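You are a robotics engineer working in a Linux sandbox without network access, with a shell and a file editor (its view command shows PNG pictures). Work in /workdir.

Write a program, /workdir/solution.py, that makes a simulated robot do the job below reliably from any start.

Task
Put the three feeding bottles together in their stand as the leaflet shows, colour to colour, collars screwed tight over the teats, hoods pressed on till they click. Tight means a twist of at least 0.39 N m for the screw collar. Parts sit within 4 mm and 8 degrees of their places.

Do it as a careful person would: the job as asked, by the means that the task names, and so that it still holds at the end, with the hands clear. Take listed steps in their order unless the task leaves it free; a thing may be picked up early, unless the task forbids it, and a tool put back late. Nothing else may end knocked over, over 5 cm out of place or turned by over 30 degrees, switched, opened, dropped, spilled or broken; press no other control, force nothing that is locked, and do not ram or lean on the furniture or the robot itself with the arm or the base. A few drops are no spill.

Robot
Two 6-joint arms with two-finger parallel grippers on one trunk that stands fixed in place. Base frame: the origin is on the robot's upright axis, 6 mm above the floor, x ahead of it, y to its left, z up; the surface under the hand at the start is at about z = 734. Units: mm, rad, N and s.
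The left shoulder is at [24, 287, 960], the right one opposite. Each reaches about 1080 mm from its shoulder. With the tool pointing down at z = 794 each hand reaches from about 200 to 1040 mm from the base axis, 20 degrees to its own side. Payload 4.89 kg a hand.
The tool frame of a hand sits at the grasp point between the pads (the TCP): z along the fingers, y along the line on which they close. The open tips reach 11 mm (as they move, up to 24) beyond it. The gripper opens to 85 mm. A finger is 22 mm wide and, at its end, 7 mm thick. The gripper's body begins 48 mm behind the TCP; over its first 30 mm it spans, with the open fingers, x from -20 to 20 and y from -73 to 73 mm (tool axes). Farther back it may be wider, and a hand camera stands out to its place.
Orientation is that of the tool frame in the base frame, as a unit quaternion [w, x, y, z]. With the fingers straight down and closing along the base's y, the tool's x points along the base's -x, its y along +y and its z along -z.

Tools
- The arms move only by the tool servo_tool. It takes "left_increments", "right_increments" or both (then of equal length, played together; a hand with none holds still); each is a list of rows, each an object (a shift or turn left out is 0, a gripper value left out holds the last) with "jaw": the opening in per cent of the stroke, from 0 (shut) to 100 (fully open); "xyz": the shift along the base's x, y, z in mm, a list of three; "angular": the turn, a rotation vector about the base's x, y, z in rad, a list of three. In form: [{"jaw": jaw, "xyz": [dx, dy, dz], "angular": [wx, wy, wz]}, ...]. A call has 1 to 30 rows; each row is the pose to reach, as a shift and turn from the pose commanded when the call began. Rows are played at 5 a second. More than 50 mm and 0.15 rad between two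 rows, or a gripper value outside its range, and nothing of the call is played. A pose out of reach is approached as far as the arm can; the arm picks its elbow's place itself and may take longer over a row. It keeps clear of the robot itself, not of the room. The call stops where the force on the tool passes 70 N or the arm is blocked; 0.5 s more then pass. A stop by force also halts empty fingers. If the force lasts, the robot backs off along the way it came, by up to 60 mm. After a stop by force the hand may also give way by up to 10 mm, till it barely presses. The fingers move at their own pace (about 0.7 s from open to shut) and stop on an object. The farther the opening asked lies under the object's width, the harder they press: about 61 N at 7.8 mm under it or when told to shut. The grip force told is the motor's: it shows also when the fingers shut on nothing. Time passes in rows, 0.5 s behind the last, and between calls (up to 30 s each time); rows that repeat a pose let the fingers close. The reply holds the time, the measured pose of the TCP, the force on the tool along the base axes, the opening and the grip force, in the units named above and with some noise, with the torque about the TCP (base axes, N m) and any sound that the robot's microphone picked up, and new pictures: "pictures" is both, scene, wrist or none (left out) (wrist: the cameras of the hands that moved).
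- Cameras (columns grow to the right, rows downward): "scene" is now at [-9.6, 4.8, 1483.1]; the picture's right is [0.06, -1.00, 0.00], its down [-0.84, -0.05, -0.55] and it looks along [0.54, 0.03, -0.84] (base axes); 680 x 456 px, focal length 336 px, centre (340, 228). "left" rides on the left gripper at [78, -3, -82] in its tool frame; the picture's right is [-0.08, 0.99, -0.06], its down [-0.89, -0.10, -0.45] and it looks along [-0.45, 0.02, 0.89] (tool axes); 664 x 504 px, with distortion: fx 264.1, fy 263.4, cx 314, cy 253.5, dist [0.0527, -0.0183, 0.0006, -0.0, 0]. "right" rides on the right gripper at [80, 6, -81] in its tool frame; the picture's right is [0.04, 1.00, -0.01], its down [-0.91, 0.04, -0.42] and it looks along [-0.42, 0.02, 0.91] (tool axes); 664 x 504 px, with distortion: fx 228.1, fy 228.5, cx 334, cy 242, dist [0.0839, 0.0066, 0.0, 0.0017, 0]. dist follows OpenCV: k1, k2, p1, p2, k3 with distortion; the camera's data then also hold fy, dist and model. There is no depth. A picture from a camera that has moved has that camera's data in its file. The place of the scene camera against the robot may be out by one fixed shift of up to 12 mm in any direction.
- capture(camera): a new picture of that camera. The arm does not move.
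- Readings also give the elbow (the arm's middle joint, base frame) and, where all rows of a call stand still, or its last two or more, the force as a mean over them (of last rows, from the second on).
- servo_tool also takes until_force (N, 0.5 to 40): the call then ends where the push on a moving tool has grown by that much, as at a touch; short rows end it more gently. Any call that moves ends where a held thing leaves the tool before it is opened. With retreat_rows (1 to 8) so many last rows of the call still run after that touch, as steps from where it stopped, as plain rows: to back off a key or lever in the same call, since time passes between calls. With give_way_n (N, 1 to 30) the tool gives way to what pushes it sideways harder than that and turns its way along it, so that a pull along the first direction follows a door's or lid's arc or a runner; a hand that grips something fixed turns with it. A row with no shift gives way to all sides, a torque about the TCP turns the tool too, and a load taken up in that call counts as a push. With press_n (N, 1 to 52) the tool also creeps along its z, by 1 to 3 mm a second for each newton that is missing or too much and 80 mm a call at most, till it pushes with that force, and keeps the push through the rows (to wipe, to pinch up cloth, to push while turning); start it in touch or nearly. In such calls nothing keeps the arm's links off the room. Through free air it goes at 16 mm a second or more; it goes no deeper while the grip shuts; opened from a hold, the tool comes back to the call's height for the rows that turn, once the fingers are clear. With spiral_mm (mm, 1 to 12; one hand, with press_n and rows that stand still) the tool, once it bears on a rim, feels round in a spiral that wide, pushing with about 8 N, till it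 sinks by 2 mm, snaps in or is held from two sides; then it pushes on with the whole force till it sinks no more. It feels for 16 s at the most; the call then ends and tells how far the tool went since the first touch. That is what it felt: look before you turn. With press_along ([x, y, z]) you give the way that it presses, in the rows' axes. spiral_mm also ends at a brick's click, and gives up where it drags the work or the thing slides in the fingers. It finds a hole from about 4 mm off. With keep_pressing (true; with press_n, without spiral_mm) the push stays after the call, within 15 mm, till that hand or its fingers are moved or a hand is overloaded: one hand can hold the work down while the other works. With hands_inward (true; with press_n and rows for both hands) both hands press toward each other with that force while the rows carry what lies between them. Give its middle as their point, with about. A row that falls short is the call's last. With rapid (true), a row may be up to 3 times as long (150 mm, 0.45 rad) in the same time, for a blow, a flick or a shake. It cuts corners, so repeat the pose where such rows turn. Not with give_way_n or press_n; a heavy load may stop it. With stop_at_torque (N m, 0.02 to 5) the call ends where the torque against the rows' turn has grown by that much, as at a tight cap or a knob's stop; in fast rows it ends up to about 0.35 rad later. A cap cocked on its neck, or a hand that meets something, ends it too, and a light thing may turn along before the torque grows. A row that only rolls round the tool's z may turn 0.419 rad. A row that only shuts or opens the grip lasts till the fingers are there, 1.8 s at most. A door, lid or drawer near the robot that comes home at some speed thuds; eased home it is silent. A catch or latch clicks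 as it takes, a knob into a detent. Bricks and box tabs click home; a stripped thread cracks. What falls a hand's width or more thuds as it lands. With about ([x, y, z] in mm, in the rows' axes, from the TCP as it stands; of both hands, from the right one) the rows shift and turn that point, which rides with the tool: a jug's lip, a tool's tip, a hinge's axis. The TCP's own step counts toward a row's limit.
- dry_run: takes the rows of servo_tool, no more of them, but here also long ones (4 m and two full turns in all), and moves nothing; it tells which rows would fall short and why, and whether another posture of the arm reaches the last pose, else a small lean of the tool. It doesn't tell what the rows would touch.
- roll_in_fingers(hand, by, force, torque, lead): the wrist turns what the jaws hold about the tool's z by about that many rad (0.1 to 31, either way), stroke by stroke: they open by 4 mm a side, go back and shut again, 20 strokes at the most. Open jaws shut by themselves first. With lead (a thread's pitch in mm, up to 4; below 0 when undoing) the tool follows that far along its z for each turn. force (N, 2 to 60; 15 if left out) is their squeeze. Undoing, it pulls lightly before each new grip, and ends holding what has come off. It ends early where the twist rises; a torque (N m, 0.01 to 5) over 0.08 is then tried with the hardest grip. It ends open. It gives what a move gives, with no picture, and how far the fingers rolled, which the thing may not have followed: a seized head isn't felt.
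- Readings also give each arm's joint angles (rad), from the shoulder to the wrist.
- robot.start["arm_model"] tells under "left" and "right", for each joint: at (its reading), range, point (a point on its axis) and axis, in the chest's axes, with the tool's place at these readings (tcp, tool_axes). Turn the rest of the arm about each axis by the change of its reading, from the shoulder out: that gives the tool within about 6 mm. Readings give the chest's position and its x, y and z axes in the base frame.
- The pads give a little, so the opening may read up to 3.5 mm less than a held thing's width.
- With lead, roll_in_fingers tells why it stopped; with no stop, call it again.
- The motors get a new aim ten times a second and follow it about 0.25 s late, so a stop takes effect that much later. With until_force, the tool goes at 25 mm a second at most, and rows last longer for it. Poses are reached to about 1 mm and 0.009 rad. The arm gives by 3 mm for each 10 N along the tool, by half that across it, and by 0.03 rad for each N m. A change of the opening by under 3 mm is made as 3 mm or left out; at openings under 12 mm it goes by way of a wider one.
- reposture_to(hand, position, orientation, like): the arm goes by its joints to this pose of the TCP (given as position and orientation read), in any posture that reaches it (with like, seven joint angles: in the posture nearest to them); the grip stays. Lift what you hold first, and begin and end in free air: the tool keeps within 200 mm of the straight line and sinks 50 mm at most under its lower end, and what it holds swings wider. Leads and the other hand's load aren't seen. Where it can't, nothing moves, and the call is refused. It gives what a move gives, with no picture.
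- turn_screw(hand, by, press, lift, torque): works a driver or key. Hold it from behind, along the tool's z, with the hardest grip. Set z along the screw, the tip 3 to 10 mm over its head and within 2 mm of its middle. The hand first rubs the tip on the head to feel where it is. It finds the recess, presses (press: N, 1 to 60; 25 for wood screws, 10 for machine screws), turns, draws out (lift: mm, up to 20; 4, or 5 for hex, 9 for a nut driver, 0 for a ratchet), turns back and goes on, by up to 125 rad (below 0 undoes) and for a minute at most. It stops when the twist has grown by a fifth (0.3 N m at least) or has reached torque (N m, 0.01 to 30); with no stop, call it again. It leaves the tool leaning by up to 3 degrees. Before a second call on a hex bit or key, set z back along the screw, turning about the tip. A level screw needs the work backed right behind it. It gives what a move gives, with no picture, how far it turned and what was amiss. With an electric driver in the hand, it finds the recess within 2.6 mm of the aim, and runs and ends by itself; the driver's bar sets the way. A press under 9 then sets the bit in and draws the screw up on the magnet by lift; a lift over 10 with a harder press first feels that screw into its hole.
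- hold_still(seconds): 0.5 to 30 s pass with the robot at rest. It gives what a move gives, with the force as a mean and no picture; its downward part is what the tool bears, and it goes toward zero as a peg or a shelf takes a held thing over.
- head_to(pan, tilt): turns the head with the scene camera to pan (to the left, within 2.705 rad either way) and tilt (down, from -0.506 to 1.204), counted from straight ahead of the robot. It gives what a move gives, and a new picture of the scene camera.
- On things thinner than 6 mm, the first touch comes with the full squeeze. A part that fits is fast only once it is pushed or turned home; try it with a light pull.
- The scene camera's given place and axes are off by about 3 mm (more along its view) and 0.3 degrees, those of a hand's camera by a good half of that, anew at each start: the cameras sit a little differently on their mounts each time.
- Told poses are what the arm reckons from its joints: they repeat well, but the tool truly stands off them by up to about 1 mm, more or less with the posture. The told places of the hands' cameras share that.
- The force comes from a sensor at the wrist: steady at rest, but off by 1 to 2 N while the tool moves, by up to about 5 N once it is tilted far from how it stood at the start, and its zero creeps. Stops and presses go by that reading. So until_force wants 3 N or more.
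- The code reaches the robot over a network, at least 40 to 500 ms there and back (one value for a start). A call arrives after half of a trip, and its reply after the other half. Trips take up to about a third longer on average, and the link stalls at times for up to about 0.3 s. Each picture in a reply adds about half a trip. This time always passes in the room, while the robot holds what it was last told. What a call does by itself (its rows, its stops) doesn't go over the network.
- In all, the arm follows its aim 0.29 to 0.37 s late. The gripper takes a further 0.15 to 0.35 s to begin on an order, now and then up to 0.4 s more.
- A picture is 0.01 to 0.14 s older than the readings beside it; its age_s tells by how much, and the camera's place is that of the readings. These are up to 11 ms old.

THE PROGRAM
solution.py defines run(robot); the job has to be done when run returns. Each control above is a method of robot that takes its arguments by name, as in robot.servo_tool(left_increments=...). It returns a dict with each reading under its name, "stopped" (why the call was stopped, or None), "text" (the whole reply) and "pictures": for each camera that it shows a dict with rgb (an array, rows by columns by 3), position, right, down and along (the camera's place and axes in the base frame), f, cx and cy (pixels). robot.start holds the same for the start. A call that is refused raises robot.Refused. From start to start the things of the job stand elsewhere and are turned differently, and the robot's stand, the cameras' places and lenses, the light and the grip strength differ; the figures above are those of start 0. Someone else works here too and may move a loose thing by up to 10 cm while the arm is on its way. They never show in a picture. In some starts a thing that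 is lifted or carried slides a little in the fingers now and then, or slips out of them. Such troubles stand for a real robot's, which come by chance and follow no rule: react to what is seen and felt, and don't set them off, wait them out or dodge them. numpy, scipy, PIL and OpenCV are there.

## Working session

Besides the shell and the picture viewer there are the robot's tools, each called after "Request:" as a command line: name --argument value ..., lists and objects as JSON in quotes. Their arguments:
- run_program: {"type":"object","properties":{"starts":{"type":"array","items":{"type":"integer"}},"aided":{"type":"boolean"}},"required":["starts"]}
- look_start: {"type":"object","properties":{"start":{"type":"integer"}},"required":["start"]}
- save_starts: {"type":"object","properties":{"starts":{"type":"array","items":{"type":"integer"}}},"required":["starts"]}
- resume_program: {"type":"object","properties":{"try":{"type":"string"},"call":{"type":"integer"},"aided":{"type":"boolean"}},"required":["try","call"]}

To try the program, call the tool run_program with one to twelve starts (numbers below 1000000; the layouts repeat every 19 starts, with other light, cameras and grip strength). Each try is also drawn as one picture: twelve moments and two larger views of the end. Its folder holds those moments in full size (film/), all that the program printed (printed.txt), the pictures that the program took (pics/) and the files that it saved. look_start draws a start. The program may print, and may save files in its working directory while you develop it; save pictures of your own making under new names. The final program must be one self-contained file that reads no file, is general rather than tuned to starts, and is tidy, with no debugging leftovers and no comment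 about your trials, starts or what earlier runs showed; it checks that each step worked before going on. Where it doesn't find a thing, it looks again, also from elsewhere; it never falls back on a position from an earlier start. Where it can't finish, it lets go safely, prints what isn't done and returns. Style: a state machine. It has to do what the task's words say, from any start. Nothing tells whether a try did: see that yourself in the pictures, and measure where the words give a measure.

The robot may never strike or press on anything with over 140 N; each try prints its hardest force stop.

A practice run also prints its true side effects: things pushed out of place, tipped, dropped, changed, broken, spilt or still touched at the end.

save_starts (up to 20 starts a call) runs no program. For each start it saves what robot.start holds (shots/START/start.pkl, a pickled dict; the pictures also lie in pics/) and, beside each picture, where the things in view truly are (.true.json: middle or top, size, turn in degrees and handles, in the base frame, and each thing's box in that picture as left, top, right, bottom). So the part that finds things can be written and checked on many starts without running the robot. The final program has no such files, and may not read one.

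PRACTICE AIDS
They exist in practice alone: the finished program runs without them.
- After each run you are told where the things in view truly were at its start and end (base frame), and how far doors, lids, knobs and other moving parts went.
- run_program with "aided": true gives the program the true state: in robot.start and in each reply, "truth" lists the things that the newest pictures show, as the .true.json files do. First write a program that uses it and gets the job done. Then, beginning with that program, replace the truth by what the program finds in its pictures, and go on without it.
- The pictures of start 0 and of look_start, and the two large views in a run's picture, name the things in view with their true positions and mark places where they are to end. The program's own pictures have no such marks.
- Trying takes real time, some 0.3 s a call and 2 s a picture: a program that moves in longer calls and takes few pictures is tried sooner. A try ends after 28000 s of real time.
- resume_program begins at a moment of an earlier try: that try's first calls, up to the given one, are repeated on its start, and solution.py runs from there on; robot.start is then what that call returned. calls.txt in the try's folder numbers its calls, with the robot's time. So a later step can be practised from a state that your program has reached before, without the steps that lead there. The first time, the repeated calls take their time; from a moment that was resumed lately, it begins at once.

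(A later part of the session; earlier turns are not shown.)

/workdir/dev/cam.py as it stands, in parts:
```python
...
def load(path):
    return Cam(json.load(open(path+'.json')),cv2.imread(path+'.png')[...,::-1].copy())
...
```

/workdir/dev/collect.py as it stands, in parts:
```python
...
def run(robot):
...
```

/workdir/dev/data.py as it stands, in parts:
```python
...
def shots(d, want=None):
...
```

```bash
cd /workdir && ls -la . src dev keep && cat src/00_head.py src/20_view.py src/25_stand.py
```

```text
.:
total 48
drwxr-xr-x  9 agent agent 4096 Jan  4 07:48 .
drwxr-xr-x 22 root  root  4096 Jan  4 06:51 ..
drwxr-xr-x  2 agent agent 4096 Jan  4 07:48 dev
drwxr-xr-x 10 agent agent 4096 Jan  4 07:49 keep
drwxr-xr-x  2 agent agent 4096 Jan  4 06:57 pics
drwxr-xr-x 16 agent agent 4096 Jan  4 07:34 runs
drwxr-xr-x 26 agent agent 4096 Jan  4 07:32 shots
-rw-r--r--  1 agent agent 8052 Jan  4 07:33 solution.py
drwxr-xr-x  2 agent agent 4096 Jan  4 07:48 src
drwxr-xr-x  3 agent agent 4096 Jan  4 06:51 start0

dev:
total 68
drwxr-xr-x 2 agent agent  4096 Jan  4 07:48 .
drwxr-xr-x 9 agent agent  4096 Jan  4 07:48 ..
-rw-r--r-- 1 agent agent  2807 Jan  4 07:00 base.py
-rwxr-xr-x 1 agent agent    51 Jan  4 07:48 build.sh
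-rw-r--r-- 1 agent agent  1509 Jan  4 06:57 cam.py
-rw-r--r-- 1 agent agent  5245 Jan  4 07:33 collect.py
-rw-r--r-- 1 agent agent   618 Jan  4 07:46 data.py
-rw-r--r-- 1 agent agent   824 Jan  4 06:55 mont.py
-rw-r--r-- 1 agent agent 14466 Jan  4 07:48 sol.py
-rw-r--r-- 1 agent agent   604 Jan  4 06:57 t1.py
-rw-r--r-- 1 agent agent  2612 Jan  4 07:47 t2.py
-rw-r--r-- 1 agent agent  1725 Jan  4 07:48 t3.py
-rw-r--r-- 1 agent agent   691 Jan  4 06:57 tile.py

keep:
total 44
drwxr-xr-x 10 agent agent 4096 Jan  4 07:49 .
drwxr-xr-x  9 agent agent 4096 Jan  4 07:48 ..
drwxr-xr-x  3 agent agent 4096 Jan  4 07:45 c1
drwxr-xr-x  3 agent agent 4096 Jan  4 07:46 c11
drwxr-xr-x  3 agent agent 4096 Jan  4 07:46 c15
drwxr-xr-x  3 agent agent 4096 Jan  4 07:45 c4
drwxr-xr-x  3 agent agent 4096 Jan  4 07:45 c6
drwxr-xr-x  3 agent agent 4096 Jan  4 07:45 c7
-rw-r--r--  1 agent agent 1621 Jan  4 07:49 cal.pkl
drwxr-xr-x  2 agent agent 4096 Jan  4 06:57 r002
drwxr-xr-x  2 agent agent 4096 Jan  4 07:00 r003

src:
total 28
drwxr-xr-x 2 agent agent 4096 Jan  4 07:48 .
drwxr-xr-x 9 agent agent 4096 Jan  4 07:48 ..
-rw-r--r-- 1 agent agent 1475 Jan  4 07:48 00_head.py
-rw-r--r-- 1 agent agent 7734 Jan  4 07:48 20_view.py
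-rw-r--r-- 1 agent agent 5257 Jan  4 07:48 25_stand.py
"""Assemble three feeding bottles in their stand with two arms.

The job runs as a state machine (class Job). In the leaflet's order it sets the bottles
into their wells, lays the teats on, screws the collars down, tightens each one while the
other hand holds the bottle, and presses the hoods on. Units: mm, rad, N and N m.
"""
from dataclasses import dataclass, field, replace
from enum import Enum, auto
from itertools import product

import cv2
import numpy as np
from scipy.spatial.transform import Rotation

UP = np.array([0.0, 0.0, 1.0])
TABLE_GUESS = 740.0

# Hues in degrees, once the grey of the room is balanced out.
HUES = {"pink": -8.0, "blue": -152.0, "green": 118.0, "amber": 34.0}
COLOURS = ("pink", "blue", "green")

# The stand at scale 1, in its own frame. The scale of the set is measured.
STAND_HALF = np.array([140.0, 46.0])
STAND_HEIGHT = 28.0
WELL_X = {"pink": -90.0, "blue": 0.0, "green": 90.0}
WELL_Y, WELL_RADIUS = 5.0, 28.3
DOT_Y, DOT_RADIUS = -35.5, 7.0


def unit(v):
    return v / np.maximum(np.linalg.norm(v, axis=-1, keepdims=True), 1e-9)


def heading(angle):
    """The level unit vector, or vectors, at this angle from the x axis."""
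    return np.stack([np.cos(angle), np.sin(angle), np.zeros_like(angle)], axis=-1)


def wrap(angle):
    return (angle + np.pi) % (2 * np.pi) - np.pi


def at_height(point, z):
    return np.array([point[0], point[1], z])


def level_distance(a, b):
    return float(np.hypot(a[0] - b[0], a[1] - b[1]))


# ---------------------------------------------------------------- pictures

class View:
    """A picture with its camera's model."""

    def __init__(self, picture, mount_error=np.zeros(6)):
        self.told_position = np.array(picture["position"], float)
        self.told_axes = np.array([picture[k] for k in ("right", "down", "along")], float)
        self.position, self.axes = self.mounted(mount_error)
        self.focal = np.array([picture["f"], picture.get("fy", picture["f"])], float)
        self.centre = np.array([picture["cx"], picture["cy"]], float)
        self.distortion = np.array(picture.get("dist", np.zeros(5)), float)
        rgb = cv2.GaussianBlur(np.asarray(picture["rgb"], np.float32), (0, 0), 0.7)
        red, green, blue = cv2.split(rgb / self.grey_of(rgb))
        self.size = np.array(red.shape[::-1])
        self.light = (red + green + blue) / 3
        self.chroma = (red - (green + blue) / 2, (green - blue) * np.float32(0.866))
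        self.channels = {"light": self.light, "dark": -self.light}

    @staticmethod
    def grey_of(rgb):
        """The colour cast, taken from the commonest of the dull colours."""
        pixels = rgb[::4, ::4].reshape(-1, 3)
        level = pixels.mean(axis=1)
        usable = (level > 35) & (pixels.max(axis=1) < 245)
        if not usable.any():
            return np.ones(3, np.float32)
        casts = pixels[usable] / level[usable, None]
        grey = np.median(casts, axis=0)
        for _ in range(4):
            spread = np.abs(casts - grey).sum(axis=1)
            grey = np.median(casts[spread <= np.quantile(spread, 0.6)], axis=0)
        return grey

    def mounted(self, error):
        """The camera's place and axes, given a shift and a turn in its own axes."""
        return (self.told_position + error[:3] @ self.told_axes,
                Rotation.from_rotvec(error[3:]).as_matrix().T @ self.told_axes)

    def project(self, points, mount_error=None):
        position, axes = (self.position, self.axes) if mount_error is None else self.mounted(mount_error)
        local = (points - position) @ axes.T
        depth = np.maximum(local[..., 2], 0.45 * np.hypot(local[..., 0], local[..., 1]) + 1e-6)
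        x, y = local[..., 0] / depth, local[..., 1] / depth
        k1, k2, p1, p2, k3 = self.distortion
        r2 = x * x + y * y
        gain = np.where(depth > local[..., 2], 2.0, 1 + r2 * (k1 + r2 * (k2 + r2 * k3)))
        bent = np.stack([x * gain + 2 * p1 * x * y + p2 * (r2 + 2 * x * x),
                         y * gain + 2 * p2 * x * y + p1 * (r2 + 2 * y * y)], axis=-1)
        return bent * self.focal + self.centre

    def on_level(self, pixel, z):
        """The point at height z that shows at this pixel."""
        plain = ((np.asarray(pixel, float) - self.centre) / self.focal).reshape(1, 1, 2)
        ray = np.append(cv2.undistortPoints(plain, np.eye(3), self.distortion), 1.0) @ self.axes
        return self.position + ray * (z - self.position[2]) / min(ray[2], -1e-3)

    def shows(self, pixels, margin=2.0):
        return ((pixels >= margin) & (pixels <= self.size - 1 - margin)).all(axis=-1)

    def pixels_per_mm(self, point):
        return self.focal[0] / max((point - self.position) @ self.axes[2], 20.0)

    def channel(self, name):
        """Brightness, darkness, or the strength of one of the hues."""
        if name not in self.channels:
            c, s = np.float32(heading(np.radians(HUES[name]))[:2])
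            a, b = self.chroma
            self.channels[name] = np.maximum(a * c + b * s - np.abs(b * c - a * s), -4)
        return self.channels[name]

    def saturation(self, colour):
        return self.channel(colour) / (self.light + 15)

    def sample(self, image, pixels, outside=0.0):
        pixels = np.asarray(pixels, np.float32)
        grid = pixels.reshape(len(pixels), -1, 2)
        values = cv2.remap(image, grid, None, cv2.INTER_LINEAR, borderValue=float(outside))
        return values.reshape(pixels.shape[:-1])

    def find_edges(self, channel, pixels, normals, reach):
        """Along each normal, how far off the channel falls most steeply, and how steeply."""
        steps = np.arange(-np.ceil(reach) - 1.5, np.ceil(reach) + 1.6, 0.5)
        lines = pixels[:, None] + steps[:, None] * normals[:, None]
        aside = normals[:, None, ::-1] * [1, -1]
        profile = sum(self.sample(self.channel(channel), lines + k * aside) for k in (-1, 0, 1)) / 3
        fall, steps = (profile[:, :-4] - profile[:, 4:]) / 2, steps[2:-2]
        before, middle, after = fall[:, :-2], fall[:, 1:-1], fall[:, 2:]
        peaks = np.where((middle >= before) & (middle > after), middle, 0.0)
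        best = np.argmax(peaks * (1 - 0.5 * (steps[1:-1] / steps[-1]) ** 2), axis=1)
        before, middle, after = (v[np.arange(len(best)), best] for v in (before, peaks, after))
        shift = np.clip(0.25 * (after - before) / np.maximum(2 * middle - before - after, 1e-3), -0.25, 0.25)
        whole = self.shows(lines[:, 0]) & self.shows(lines[:, -1])
        return steps[best + 1] + shift, np.where(whole, middle, 0.0)


@dataclass
class Outline:
    """Edge points of a model, in its own frame, across which a channel falls off outwards."""
    channel: str
    points: np.ndarray
    tangents: np.ndarray
    outwards: np.ndarray
    steepness: float


def fit_outlines(model, views, start, spread, reaches):
    """Move a model's parameters until its outlines lie on the edges in the pictures.

    spread tells how far each parameter may stray from start (0 holds it), and reaches how
    many pixels away edges are sought in each round. Returns the parameters and the share
    of the outlines in view that ended on an edge.
    """
    values, spread = np.array(start, float), np.asarray(spread, float)
    free = np.flatnonzero(spread)
    share = 0.0
    for reach in reaches:
        slopes, offsets, weights, in_view = [], [], [], 0
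        for view in views:
            for line in model.outlines(values, view):
                if len(line.points) == 0:
                    continue
                pixels = model.project(values, view, line.points)
                along = model.project(values, view, line.points + 0.1 * line.tangents) - pixels
                out = model.project(values, view, line.points + 0.1 * line.outwards) - pixels
                normals = unit(along[:, ::-1] * [1, -1])
                normals *= np.sign((normals * out).sum(axis=1, keepdims=True))
                offset, steepness = view.find_edges(line.channel, pixels, normals, reach)
                nudged = [model.project(values + 1e-3 * spread * (np.arange(len(values)) == k), view, line.points)
                          for k in free]
                slopes.append(np.stack([((moved - pixels) * normals).sum(axis=1) / 1e-3 for moved in nudged], axis=1))
                offsets.append(offset)
                weights.append(np.clip(steepness / line.steepness - 0.5, 0.0, 1.0))
                in_view += view.shows(pixels, reach + 4).sum()
        if in_view < 8:
            return values, 0.0
        slopes, offsets, weights = np.vstack(slopes), np.concatenate(offsets), np.concatenate(weights)
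        strayed = (values - start)[free] / spread[free]
        step = np.zeros(len(free))
        for width in np.geomspace(reach, max(reach / 4, 0.5), 5):
            robust = weights / (1 + ((offsets - slopes @ step) / width) ** 2) ** 2
            step = np.linalg.solve((slopes.T * robust) @ slopes + np.eye(len(free)),
                                   (slopes.T * robust) @ offsets - strayed)
        values[free] += step * spread[free]
        share = ((weights > 0.1) & (np.abs(offsets - slopes @ step) < 1.0)).sum() / in_view
    return values, min(float(share), 1.0)


# ---------------------------------------------------------------- the stand

@dataclass
class Stand:
    """The stand's pose: the middle of its foot, which lies on the table, its turn and its scale."""
    foot: np.ndarray
    yaw: float
    scale: float

    @classmethod
    def of(cls, values):
        return cls(np.array(values[:3]), values[3], values[4])

    def values(self):
        return np.array([*self.foot, self.yaw, self.scale])

    def axes(self):
        return np.array([heading(self.yaw), heading(self.yaw + np.pi / 2), UP])

    def to_base(self, local):
        return self.foot + self.scale * np.asarray(local) @ self.axes()

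    def to_local(self, points):
        return (points - self.foot) @ self.axes().T / self.scale

    def well(self, colour, height=0.0):
        return self.to_base([WELL_X[colour], WELL_Y, height])

    def distance(self, points):
        """How far the points are from the stand's block."""
        local = self.to_local(points)
        beyond = np.concatenate([np.abs(local[..., :2]) - STAND_HALF, local[..., 2:] - STAND_HEIGHT], axis=-1)
        return self.scale * (np.linalg.norm(np.maximum(beyond, 0), axis=-1) + np.minimum(beyond.max(axis=-1), 0))


class StandModel:
    """The outlines on the stand's top. Parameters: those of Stand, then perhaps a camera's mount error."""

    def __init__(self):
        self.rings = []
        for colour, x in WELL_X.items():
            for channel, y, radius, count, steepness in ((colour, DOT_Y, DOT_RADIUS, 16, 4.0),
                                                         ("dark", WELL_Y, WELL_RADIUS, 37, 6.0)):
                out = heading(np.arange(count) * 2 * np.pi / count)
                self.rings.append(Outline(channel, [x, y, STAND_HEIGHT] + radius * out,
                                          np.cross(UP, out), out, steepness))

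    def outlines(self, values, view):
        eye = Stand.of(values).to_local(view.position)
        lines = list(self.rings)
        for k, sign in product((0, 1), (1, -1)):
            out, along = sign * np.eye(3)[k], np.eye(3)[1 - k]
            height = STAND_HEIGHT if eye @ out < STAND_HALF[k] else 0.0
            steps = np.arange(4 - STAND_HALF[1 - k], STAND_HALF[1 - k] - 3, 6.0)[:, None]
            points = STAND_HALF[k] * out + steps * along + height * UP
            lines.append(Outline("light", points, along, out, 8.0))
        return lines

    @staticmethod
    def project(values, view, points):
        return view.project(Stand.of(values).to_base(points), values[5:] if len(values) > 5 else None)


def level_grid(middle, half, cell):
    """Points in a level rectangle: rows run along y, columns along x."""
    x, y = np.meshgrid(np.arange(-half[0], half[0] + 1, cell), np.arange(-half[1], half[1] + 1, cell))
    return middle + np.stack([x, y, np.zeros_like(x)], axis=-1)


def stand_guesses(view, middle, half, scales=(0.92, 1.0, 1.08)):
    """Rough poses of the stand within a rectangle on the table, the likeliest first."""
    cell, border = 4.0, 176.0
    grid = level_grid(middle + STAND_HEIGHT * UP, np.add(half, border), cell)
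    table = np.median(view.sample(view.light, view.project(level_grid(middle, half, 20.0)), np.nan)[..., None][
        view.shows(view.project(level_grid(middle, half, 20.0)))])
    plan = np.log(np.clip(view.sample(view.light, view.project(grid), table) / table, 0.9, 3.0))
    plan += np.float32(0.02) * (np.indices(plan.shape).sum(axis=0) % 2)
    patch = level_grid(np.zeros(3), (border, border), cell)
    guesses = []
    for scale, yaw in product(scales, np.arange(0, np.pi, np.pi / 36)):
        local = Stand(np.zeros(3), yaw, scale).to_local(patch)
        outside = (np.abs(local[..., :2]) - STAND_HALF).max(axis=-1)
        in_well = np.min([np.hypot(local[..., 0] - x, local[..., 1]) for x in WELL_X.values()], axis=0) < WELL_RADIUS
        window = np.float32(outside < 22)
        pattern = np.float32((outside < 0) - 0.6 * in_well)
        pattern = window * (pattern - pattern.sum() / window.sum())
        match, total, squares = (cv2.matchTemplate(np.float32(a), b, cv2.TM_CCORR)
                                 for a, b in ((plan, pattern), (plan, window), (plan ** 2, window)))
        variance = squares - total ** 2 / window.sum() + 0.01 * window.sum()
        match /= np.sqrt(variance * (pattern ** 2).sum())
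        row, column = np.unravel_index(match.argmax(), match.shape)
        foot = at_height(grid[row + len(patch) // 2, column + len(patch) // 2], middle[2])
        guesses.append((float(match.max()), Stand(foot, yaw, scale)))
    distinct = []
    for match, stand in sorted(guesses, key=lambda guess: -guess[0]):
        if match > 0.4 and all(level_distance(stand.foot, other.foot) > 120 for other in distinct):
            distinct.append(stand)
            stand.match = match
    return distinct


def match_stand(view, guess, spread):
    """The stand's pose in a close view, tried both ways round, and the share of it that fits."""
    fits = [fit_outlines(StandModel(), [view], replace(guess, yaw=guess.yaw + turn).values(), spread,
                         (12, 8, 5, 3, 2)) for turn in (0.0, np.pi)]
    values, share = max(fits, key=lambda fit: fit[1])
    return Stand.of(values), share
```

```bash
cd /workdir && cat dev/base.py dev/collect.py dev/data.py dev/t3.py dev/build.sh dev/cam.py dev/tile.py
```

```text
import numpy as np, cv2, pickle, json
from scipy.spatial.transform import Rotation as Rot
DOWN = Rot.from_quat([0, 1, 0, 0])
def rot(q): return Rot.from_quat([q[1], q[2], q[3], q[0]])
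def ori(yaw=0.0, pitch=0.0):
    return Rot.from_euler('z', yaw) * Rot.from_euler('y', -pitch) * DOWN
class X:
    def __init__(s, robot):
        s.r = robot; s.last = robot.start; s.n = 0
        s.cmd = {h: (np.array(s.last[h+'_position'], float), rot(s.last[h+'_orientation'])) for h in ('left','right')}
        s.truth = s.last.get('truth')
    def pos(s,h): return np.array(s.last[h+'_position'], float)
    def sync(s,h): s.cmd[h]=(s.pos(h), rot(s.last[h+'_orientation']))
    def got(s, r, tag='', show=False):
        s.n += 1
        s.last = {**s.last, **r}
        if r.get('truth'): s.truth = r['truth']
        if show: print('---', s.n, tag, '\n', '\n'.join(l for l in r['text'].split('\n') if not any(k in l for k in ('elbow','chest','head pan','truth'))))
        return r
    def rows(s,h,p,R=None,jaw=None,step=45,astep=0.14,hold=0):
        p0,R0=s.cmd[h]
        R = R0 if R is None else R
        d=np.array(p,float)-p0; w=(R*R0.inv()).as_rotvec()
        n=int(max(1,np.ceil(np.linalg.norm(d)/step),np.ceil(np.linalg.norm(w)/astep)))
        rows=[{'xyz':(d*k/n).tolist(),'angular':(w*k/n).tolist()} for k in range(1,n+1)]
        rows+= [dict(rows[-1]) for _ in range(hold)]
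        if jaw is not None:
            for r in rows: r['jaw']=float(jaw)/0.85
        return rows,(np.array(p,float),R)
    def move(s,h,p,R=None,jaw=None,step=45,astep=0.14,hold=0,show=False,tag='',**kw):
        rows,goal=s.rows(h,p,R,jaw,step,astep,hold)
        r=s.got(s.r.servo_tool(**{h+'_increments':rows},**kw),tag,show)
        s.cmd[h]=goal
        if r.get('stopped') or 'press_n' in kw or 'give_way_n' in kw: s.sync(h)
        return r
    def rel(s,h,d,**kw): return s.move(h,s.cmd[h][0]+np.array(d,float),**kw)
    def jaw(s,h,g,**kw): return s.got(s.r.servo_tool(**{h+'_increments':[{'jaw':g/0.85}]}),**kw)
    def things(s,name):
        t=s.truth
        if isinstance(t,dict): t=t['things']
        return [x for x in t if x['name']==name]
    def say(s,h,tag=''):
        r=s.last
        extra=[l for l in r['text'].split('\n') if not l.startswith(('time','left_','right_','chest','head pan','truth')) and 'joints allow' not in l]
        print(s.n,tag,'t',r['time'],'p',r[h+'_position'],'F',r[h+'_contact_force'],'T',r[h+'_torque'],'gap',r[h+'_finger_gap'],r[h+'_gripper_force'],'j7',r[h+'_joint angles'][6],[e[:150] for e in extra])
    def near(s,xy,rad=40):
        r=s.got(s.r.capture(camera='scene'))
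        for t in s.truth:
            if np.hypot(t['centre'][0]-xy[0],t['centre'][1]-xy[1])<rad or 'stand' in t['name']: print('    ',t['name'],t['centre'],t['yaw'],t['tilt'],t['foot_top_z'])
BASE={'left':np.array([60,420.]),'right':np.array([60,-420.])}
def az(h,p):
    d=np.array(p[:2])-BASE[h]; s=1 if h=='left' else -1
    return np.arctan2(d[1],d[0])+s*np.arcsin(134/np.linalg.norm(d))
def unit(a): return np.array([np.cos(a),np.sin(a)])
def run(robot):
    x=X(robot); meta=[]; yaw={'left':0.,'right':0.}
    def go(h,p,y=None,pitch=0,**k):
        y=yaw[h] if y is None else y
        if abs(y-yaw[h])>2.9:
            x.move(h,(x.cmd[h][0]+np.array(p))/2,ori((y+yaw[h])/2,0))
        yaw[h]=y
        return x.move(h,p,ori(y,pitch),**k)
    def pic(h,tag):
        if h!='scene': x.move(h,x.cmd[h][0],pictures='wrist')
        else: x.got(robot.capture(camera='scene'))
        r=x.last; hh=h if h!='scene' else 'left'
        meta.append(dict(cam=h,tag=tag,cpos=list(map(float,r['pictures'][h]['position'])),p=r[hh+'_position'],q=r[hh+'_orientation'],gap=r[hh+'_finger_gap'],truth=x.truth))
        json.dump(meta,open('meta.json','w'))
    def nearest(name,p):
        c=x.things(name)
        return min(c,key=lambda t:np.linalg.norm(np.array(t['centre'][:len(p)])-p)) if c else None
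    def held(h,name,tag):
        t=nearest(name,x.pos(h)); d=rot(x.last[h+'_orientation']).inv().apply(np.array(t['centre'])-x.pos(h))
        ex=[l[:130] for l in x.last['text'].split('\n') if not l.startswith(('time','left_','right_','chest','head pan','truth')) and 'joints allow' not in l and 'changed by as much' not in l]
        print(x.n,'  ',tag,'t',x.last['time'],np.round(d),'tilt',t['tilt'],'gap',x.last[h+'_finger_gap'],x.last[h+'_gripper_force'],t['centre'],ex)
        return np.linalg.norm(d)<75
    st=x.things('bottle stand')[0]; Z=st['foot_top_z'][0]; s=st['size'][0]/280
    park=lambda h: go(h,[420,560 if h=='left' else -560,Z+290],0.)
    for h in BASE: park(h)
    pic('scene','survey'); all0=x.truth
    a=np.radians(st['yaw']); C=np.array(st['centre'][:2]); W=[C+s*(5*unit(a+np.pi/2)+90*k*unit(a)) for k in(-1,0,1)]
    for h in BASE:
        sg=1 if h=='left' else -1
        go(h,[520,300*sg,Z+290],0.); pic(h,'survey')
        a0=az(h,C)
        for dy,hh,pt in((0,200,0),(-1.5,130,0),(0,130,0.5),(1.5,130,0),(2.7,160,0)):
            y=a0+dy; go(h,[*(C+(30 if pt==0 else -70)*unit(y)),Z+hh],y,pt); pic(h,'calib')
        go(h,[*C,Z+200]); park(h)
    cur=None
    for name,gz,seat,g in(('feeding bottle',lambda s:78*s+22,6,0),('latex teat',lambda s:10*s+23,95,20),('screw collar',lambda s:23,96.5,0),('teat hood',lambda s:28,109,0)):
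        for k,t in enumerate([t for t in all0 if t['name']==name]):
            p=np.array(t['centre'][:2]); w=W[k]
            h=min(BASE,key=lambda h:max(abs(np.linalg.norm(q-BASE[h])-570) for q in(p,w))-(60 if h==cur else 0))
            if cur and cur!=h: park(cur)
            cur=h
            oth=[np.array(o['centre'][:2]) for o in all0 if o is not t and 'leaf' not in o['name']]+W
            a0=az(h,p)
            y=max(a0+np.arange(-1.5,1.51,0.25),key=lambda y:min(70,min(np.linalg.norm(p+sg*45*unit(y+np.pi/2)-o) for o in oth for sg in(1,-1)))-abs(y-a0))
            go(h,[*(p+55*unit(y)),Z+190],y,jaw=70); go(h,[*(p+55*unit(y)),Z+(150 if 'bottle' in name else 125)]); pic(h,'top '+name)
            p2=np.array(nearest(name,p)['centre'][:2])
            print(x.n,name,k,h,p,'moved' if np.linalg.norm(p2-p)>2 else '',p2-p); p=p2
            go(h,[*p,Z+150]); go(h,[*p,Z+gz(s)],step=30); pic(h,'open '+name); held(h,name,'open')
            x.jaw(h,g*s); pic(h,'shut '+name); held(h,name,'shut')
            go(h,[*p,Z+215]); ok=held(h,name,'lift')
            y=az(h,w)+(a+np.pi/2-az(h,w)+np.pi/2)%np.pi-np.pi/2
            if ok: go(h,[*(w+55*unit(y)),Z+215],y); ok=held(h,name,'carry')
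            if ok: pic(h,'target '+name); ok=held(h,name,'look')
            if ok:
                if 'bottle' not in name: w=np.array(nearest('feeding bottle',w)['centre'][:2])
                z=Z+gz(s)+seat*s
                go(h,[*w,Z+215]); go(h,[*w,z+(35 if 'bottle' in name else 15)]); pic(h,'above '+name); ok=held(h,name,'above')
            if ok:
                go(h,[*w,z-8],step=3,until_force=4); held(h,name,'down %.1f'%(x.pos(h)[2]-z))
                if 'collar' in name:
                    for j in range(3):
                        lo=az(h,w)-2.8; hi=az(h,w)+2.8
                        tr=min(yaw[h]-lo,5.0)
                        for _ in range(2):
                            yaw[h]-=tr/2; x.move(h,x.cmd[h][0],ori(yaw[h]),press_n=8,astep=0.3); x.say(h,'turn')
                        if j<2:
                            x.jaw(h,54*s+10); x.rel(h,[0,0,3]); x.sync(h)
                            for _ in range(2):
                                yy=(yaw[h]+hi)/2 if _==0 else hi
                                x.move(h,[*w,z-2],ori(yy),astep=0.14); yaw[h]=yy
                            x.jaw(h,0)
                if 'hood' in name:
                    x.move(h,x.cmd[h][0],hold=8,press_n=30); x.say(h,'press'); held(h,name,'pressed')
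            else:
                pic(h,'lost '+name); pic('scene','lost '+name)
            x.jaw(h,68); x.rel(h,[0,0,20]); x.sync(h); go(h,[*x.pos(h)[:2],Z+215]); 
            if ok:
                go(h,[*(w+55*unit(yaw[h])),Z+200]); pic(h,'after '+name); held(h,name,'after')
    park(cur); pic('scene','end')
import json, glob, cv2, numpy as np
def shots(d, want=None):
    meta=json.load(open(d+'/meta.json')); files={c:sorted(glob.glob(f'{d}/pics/*_{c}.json'),key=lambda f:int(f.split('/')[-1].split('_')[0]))[1:] for c in('left','right','scene')}
    idx={c:0 for c in files}
    for m in meta:
        f=files[m['cam']][idx[m['cam']]]; idx[m['cam']]+=1
        if want and not any(m['tag'].startswith(w) for w in want): continue
        p=json.load(open(f)); assert np.allclose(p['position'],m['cpos'],atol=0.2)
        p['rgb']=cv2.imread(f[:-4]+'png')[...,::-1].copy(); m['pic']=p; m['file']=f[:-4]+'png'
        yield m
import sys,pickle,json,time; sys.path.insert(0,'dev')
from sol import *
from data import shots
np.set_printoptions(precision=2,suppress=True,linewidth=200)
if len(sys.argv)>1:
  for s in list(range(19))+[19,38,1007,21,40]:
    d=pickle.load(open(f'shots/{s}/start.pkl','rb')); th=json.load(open(f'shots/{s}/pics/000_scene.true.json'))['things'][0]
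    t=time.time(); g=stand_guesses(View(d['pictures']['scene']),np.array([600,0,740.]),(350,500))
    print(s,g[0].foot[:2]-th['centre'][:2],round((np.degrees(g[0].yaw)-th['yaw']+90)%180-90),[round(x.match,2) for x in g],round(time.time()-t,2))
cal={}
for s in (1,4,6,7,11,15):
  for h in('left','right'):
    ms=[m for m in shots(f'keep/c{s}',['calib']) if m['cam']==h]; th=ms[0]['truth'][0]
    vs=[View(m['pic']) for m in ms]; t=time.time()
    g=stand_guesses(vs[0],np.array([*th['centre'][:2],740.])+[20,10,0],(120,120))
    st,sh=match_stand(vs[0],g[0],[20,20,0,0.2,0.1])
    # second view: scan heights
    best=None
    for dz in np.arange(-20,21,5.):
        v=vs[0]; top=st.to_base([0,0,28]); k=1+dz/(top[2]-v.position[2]); top=v.position+k*(top-v.position)
        s2=Stand(top-28*st.scale*k*UP,st.yaw,st.scale*k)
        f=fit_outlines(StandModel(),vs[:2],s2.values(),[5,5,5,.05,.03],(6,3))
        if best is None or f[1]>best[1]: best=f
    val,sh2=fit_outlines(StandModel(),vs,[*best[0],0,0,0,0,0,0],[10,10,10,.1,.05,2,2,3,.004,.004,.004],(8,5,3,2,2))
    cal[s,h]=val
    print(s,h,round(g[0].match,2),round(sh,2),round(sh2,2),val[:3]-[*th['centre'][:2],th['foot_top_z'][0]],round(np.degrees(wrap(val[3]-np.radians(th['yaw']))),1),round(val[4]*280-th['size'][0],1),val[5:8],np.degrees(val[8:]),round(time.time()-t,1))
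pickle.dump(cal,open('keep/cal.pkl','wb'))
#!/bin/bash
cd /workdir; cat src/*.py > dev/sol.py
import numpy as np, cv2, json
class Cam:
    def __init__(s,d,rgb=None):
        s.p=np.array(d['position'],float); s.R=np.array([d['right'],d['down'],d['along']],float)
        s.K=np.array([[d['f'],0,d['cx']],[0,d.get('fy',d['f']),d['cy']],[0,0,1]],float)
        s.dist=np.array(d.get('dist',[0]*5),float); s.rgb=d.get('rgb',rgb)
    def proj(s,P):
        P=np.asarray(P,float); q=(P.reshape(-1,3)-s.p)@s.R.T
        return cv2.projectPoints(q,np.zeros(3),np.zeros(3),s.K,s.dist)[0].reshape(P.shape[:-1]+(2,))
    def ray(s,uv):
        uv=np.asarray(uv,float); n=cv2.undistortPointsIter(uv.reshape(-1,1,2),s.K,s.dist,None,None,(3,50,1e-8)).reshape(-1,2)
        return (np.c_[n,np.ones(len(n))]@s.R).reshape(uv.shape[:-1]+(3,))
    def at(s,uv,z):
        r=s.ray(uv); return s.p+r*((z-s.p[2])/r[...,2:3])
def load(path):
    return Cam(json.load(open(path+'.json')),cv2.imread(path+'.png')[...,::-1].copy())
def plane(c,o,ex,ey,w,h,res):
    X,Y=np.meshgrid(np.arange(-w/2,w/2,res),np.arange(-h/2,h/2,res))
    P=np.array(o)+X[...,None]*np.array(ex)+Y[...,None]*np.array(ey)
    uv=c.proj(P).astype(np.float32)
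    return cv2.remap(c.rgb,uv[...,0],uv[...,1],cv2.INTER_CUBIC)
def grid(im,res,step=10):
    im=im.copy(); h,w=im.shape[:2]; o=im.copy()
    for k in range(-30,31):
        x=int(round(w/2+k*step/res)); y=int(round(h/2+k*step/res))
        col=(255,0,0) if k==0 else (255,255,0)
        cv2.line(o,(x,0),(x,h),col,1); cv2.line(o,(0,y),(w,y),col,1)
    return cv2.addWeighted(im,0.7,o,0.3,0)
import sys, cv2, numpy as np
out=sys.argv[1]; cols=int(sys.argv[2]); sc=float(sys.argv[3]); flip=int(sys.argv[4])
ims=[]
for f in sys.argv[5:]:
    im=cv2.imread(f)
    if flip and 'scene' not in f: im=im[::-1,::-1].copy()
    im=cv2.resize(im,None,fx=sc,fy=sc,interpolation=cv2.INTER_CUBIC if sc>1 else cv2.INTER_AREA)
    cv2.putText(im,f.split('/')[-1][:-4],(5,15),0,0.5,(0,255,255),1)
    ims.append(im)
H=max(i.shape[0] for i in ims); W=max(i.shape[1] for i in ims)
ims=[cv2.copyMakeBorder(i,0,H-i.shape[0],0,W-i.shape[1],cv2.BORDER_CONSTANT) for i in ims]
while len(ims)%cols: ims.append(ims[0]*0)
cv2.imwrite(out,np.vstack([np.hstack(ims[i:i+cols]) for i in range(0,len(ims),cols)]))
```

```bash
cd /workdir && python3 - <<'E'
import sys; sys.path.insert(0,'dev')
from data import shots
import json
ms=list(shots('keep/c4'))
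for m in ms[:24]: print(m['tag'],m['file'],m['p'],m['gap'])
print(json.dumps(ms[0]['truth'],indent=0)[:1500].replace('\n',' '))
print([ (t['name'],t['centre'],t['size']) for t in ms[0]['truth']])
import pickle
d=pickle.load(open('shots/0/start.pkl','rb')); print(d['arm_model'])
E
```

```text
survey keep/c4/pics/004_scene.png [419.8, 560.0, 1026.9] 85.2
survey keep/c4/pics/006_left.png [519.6, 300.1, 1026.5] 85.2
calib keep/c4/pics/009_left.png [681.3, -155.1, 936.5] 85.2
calib keep/c4/pics/011_left.png [642.3, -165.3, 866.9] 85.2
calib keep/c4/pics/014_left.png [598.6, -100.1, 866.9] 85.2
calib keep/c4/pics/017_left.png [674.7, -115.1, 867.1] 85.2
calib keep/c4/pics/019_left.png [641.7, -112.5, 897.2] 85.2
survey keep/c4/pics/025_right.png [519.9, -300.3, 1027.3] 85.2
calib keep/c4/pics/027_right.png [686.1, -131.9, 936.8] 85.2
calib keep/c4/pics/030_right.png [666.5, -167.2, 866.9] 85.2
calib keep/c4/pics/032_right.png [588.6, -155.0, 866.8] 85.2
calib keep/c4/pics/035_right.png [652.4, -109.5, 866.9] 85.2
calib keep/c4/pics/038_right.png [627.7, -132.8, 896.8] 85.2
top feeding bottle keep/c4/pics/046_left.png [786.3, 86.0, 887.2] 70.5
open feeding bottle keep/c4/pics/049_left.png [733.3, 100.6, 835.5] 70.5
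shut feeding bottle keep/c4/pics/052_left.png [733.3, 100.5, 835.6] 39.3
target feeding bottle keep/c4/pics/056_left.png [742.1, -75.4, 951.4] 39.3
above feeding bottle keep/c4/pics/060_left.png [690.0, -56.8, 876.0] 39.3
after feeding bottle keep/c4/pics/068_left.png [742.5, -75.0, 937.4] 68.0
top feeding bottle keep/c4/pics/072_left.png [582.0, 336.3, 887.2] 70.9
open feeding bottle keep/c4/pics/075_left.png [527.0, 331.4, 835.5] 70.9
shut feeding bottle keep/c4/pics/078_left.png [526.9, 331.4, 835.6] 40.0
target feeding bottle keep/c4/pics/082_left.png [713.6, -158.1, 952.3] 40.0
above feeding bottle keep/c4/pics/085_left.png [662.0, -140.5, 876.7] 40.0
[ { "name": "bottle stand", "centre": [ 657.0, -139.0, 751.0 ], "size": [ 274.0, 90.0, 27.0 ], "yaw": -109.0, "tilt": 0, "foot_top_z": [ 737.0, 765.0 ] }, { "name": "feeding bottle", "centre": [ 733.0, 100.0, 784.0 ], "size": [ 53.0, 52.0, 93.0 ], "yaw": -146.0, "tilt": 0, "foot_top_z": [ 737.0, 830.0 ] }, { "name": "latex teat", "centre": [ 453.0, -23.0, 760.0 ], "size": [ 40.0, 39.0, 46.0 ], "yaw": 135.0, "tilt": 0, "foot_top_z": [ 737.0, 783.0 ] }, { "name": "feeding bottle", "centre": [ 527.0, 331.0, 784.0 ], "size": [ 53.0, 52.0, 93.0 ], "yaw": 97.0, "tilt": 0, "foot_top_z": [ 737.0, 830.0 ] }, { "name": "latex teat", "centre": [ 554.0, 194.0, 760.0 ], "size": [ 40.0, 39.0, 46.0 ], "yaw": -141.0, "tilt": 0, "foot_top_z": [ 737.0, 783.0 ] }, { "name": "feeding bottle", "centre": [ 636.0, 40.0, 784.0 ], "size": [ 53.0, 52.0, 93.0 ], "yaw": -5.0, "tilt": 0, "foot_top_z": [ 737.0, 830.0 ] }, { "name": "latex teat", "centre": [ 624.0, -521.0, 760.0 ], "size": [ 40.0, 39.0, 46.0 ], "yaw": -151.0, "tilt": 0, "foot_top_z": [ 737.0, 783.0 ] }, { "name": "screw collar", "centre": [ 485.0, -264.0, 749.0 ], "size": [ 53.0, 52.0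, 23.0 ], "yaw": 72.0, "tilt": 0, "foot_top_z": [ 737.0, 760.0 ] }, { "name": "teat hood", "centre": [ 643.0, -424.0, 760.0 ], "size": [ 52.0, 51.0, 45.0 ], "yaw": 63.0, "tilt": 0, "foot_top_z": [ 737.0, 782.0 ] }, { "name": "screw collar", "centre": [ 421.0, -137.0, 749.0 ], "size": [ 53.0, 52.0, 23.0 ], "yaw": -118.0, "tilt": 0, "foot_top_z": [ 737.0, 760.0 
[('bottle stand', [657.0, -139.0, 751.0], [274.0, 90.0, 27.0]), ('feeding bottle', [733.0, 100.0, 784.0], [53.0, 52.0, 93.0]), ('latex teat', [453.0, -23.0, 760.0], [40.0, 39.0, 46.0]), ('feeding bottle', [527.0, 331.0, 784.0], [53.0, 52.0, 93.0]), ('latex teat', [554.0, 194.0, 760.0], [40.0, 39.0, 46.0]), ('feeding bottle', [636.0, 40.0, 784.0], [53.0, 52.0, 93.0]), ('latex teat', [624.0, -521.0, 760.0], [40.0, 39.0, 46.0]), ('screw collar', [485.0, -264.0, 749.0], [53.0, 52.0, 23.0]), ('teat hood', [643.0, -424.0, 760.0], [52.0, 51.0, 45.0]), ('screw collar', [421.0, -137.0, 749.0], [53.0, 52.0, 23.0]), ('teat hood', [468.0, 75.0, 760.0], [52.0, 51.0, 45.0]), ('screw collar', [377.0, -270.0, 749.0], [53.0, 52.0, 23.0]), ('teat hood', [485.0, -168.0, 760.0], [52.0, 51.0, 45.0])]
{'left': {'at': [0.26669, 0.10873, 0.0, 1.5975, 1.70588, 1.57062, 0.26651], 'range': [[-2.96706, 2.96706], [-1.65806, 1.95477], [0.0, 0.0], [0.03491, 2.86234], [-1.15192, 4.76475], [-2.96706, 2.96706], [-3.05433, 3.05433]], 'point': [[60.0, 420.0, 0.0], [23.6, 286.9, 0.0], [23.6, 286.9, 0.0], [102.6, 401.1, 422.5], [477.3, 298.7, 369.6], [443.8, 176.2, 369.6], [540.3, 149.8, 269.6]], 'axis': [[0.0, 0.0, -1.0], [0.2636, 0.9646, 0.0], [0.0, 0.0, 0.0], [0.2636, 0.9646, 0.0], [-0.2636, -0.9646, 0.0], [0.9646, -0.2636, -0.0003], [0.0004, 0.0, 1.0]], 'slides': [False, False, False, False, False, False, False], 'tcp': [540.2, 149.8, 127.5], 'tool_axes':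 [[-1.0, 0.0002, 0.0004], [0.0002, 1.0, 0.0], [-0.0004, 0.0, -1.0]]}, 'right': {'at': [-0.00017, 0.36408, 0.0, 1.48493, 1.85057, 1.57115, -0.0007], 'range': [[-2.96706, 2.96706], [-1.65806, 1.95477], [0.0, 0.0], [0.03491, 2.86234], [-1.15192, 4.76475], [-2.96706, 2.96706], [-3.05433, 3.05433]], 'point': [[60.0, -420.0, 0.0], [60.0, -282.0, 0.0], [60.0, -282.0, 0.0], [211.3, -413.0, 397.2], [588.3, -413.1, 289.5], [588.3, -286.1, 289.5], [688.4, -286.1, 189.7]], 'axis': [[0.0, 0.0, 1.0], [0.0001, 1.0, 0.0], [0.0, 0.0, 0.0], [0.0001, 1.0, 0.0], [-0.0001, -1.0, 0.0], [-1.0, 0.0001, -0.0017], [0.0017, -0.0003, -1.0]], 'slides': [False, False, False, False, False, False, False], 'tcp': [688.7, -286.1, 47.7], 'tool_axes': [[-1.0, -0.0005, -0.0017], [-0.0005, 1.0, -0.0003], [0.0017, -0.0003, -1.0]]}}
```

View /workdir/start0/pics/000_scene.png

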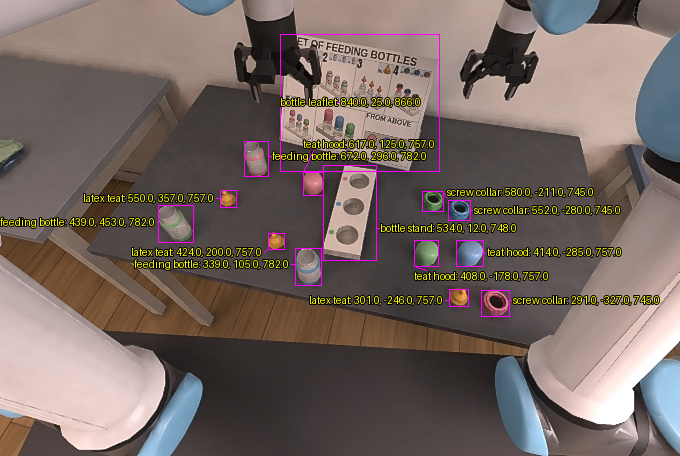

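```bash
cd /workdir && python3 - <<'E'
import sys,subprocess; sys.path.insert(0,'dev')
from data import shots
ms=list(shots('keep/c4'))
for out,names in (('a',['feeding bottle','latex teat']),('b',['screw collar','teat hood'])):
    fs=[]
    for n in names:
        fs+=[m['file'] for m in ms if m['tag'].endswith(n)][6:12]
    subprocess.run(['python3','dev/tile.py',f'/tmp/{out}.png','3','0.85','0']+fs)
E
```

```text
(no output)
```

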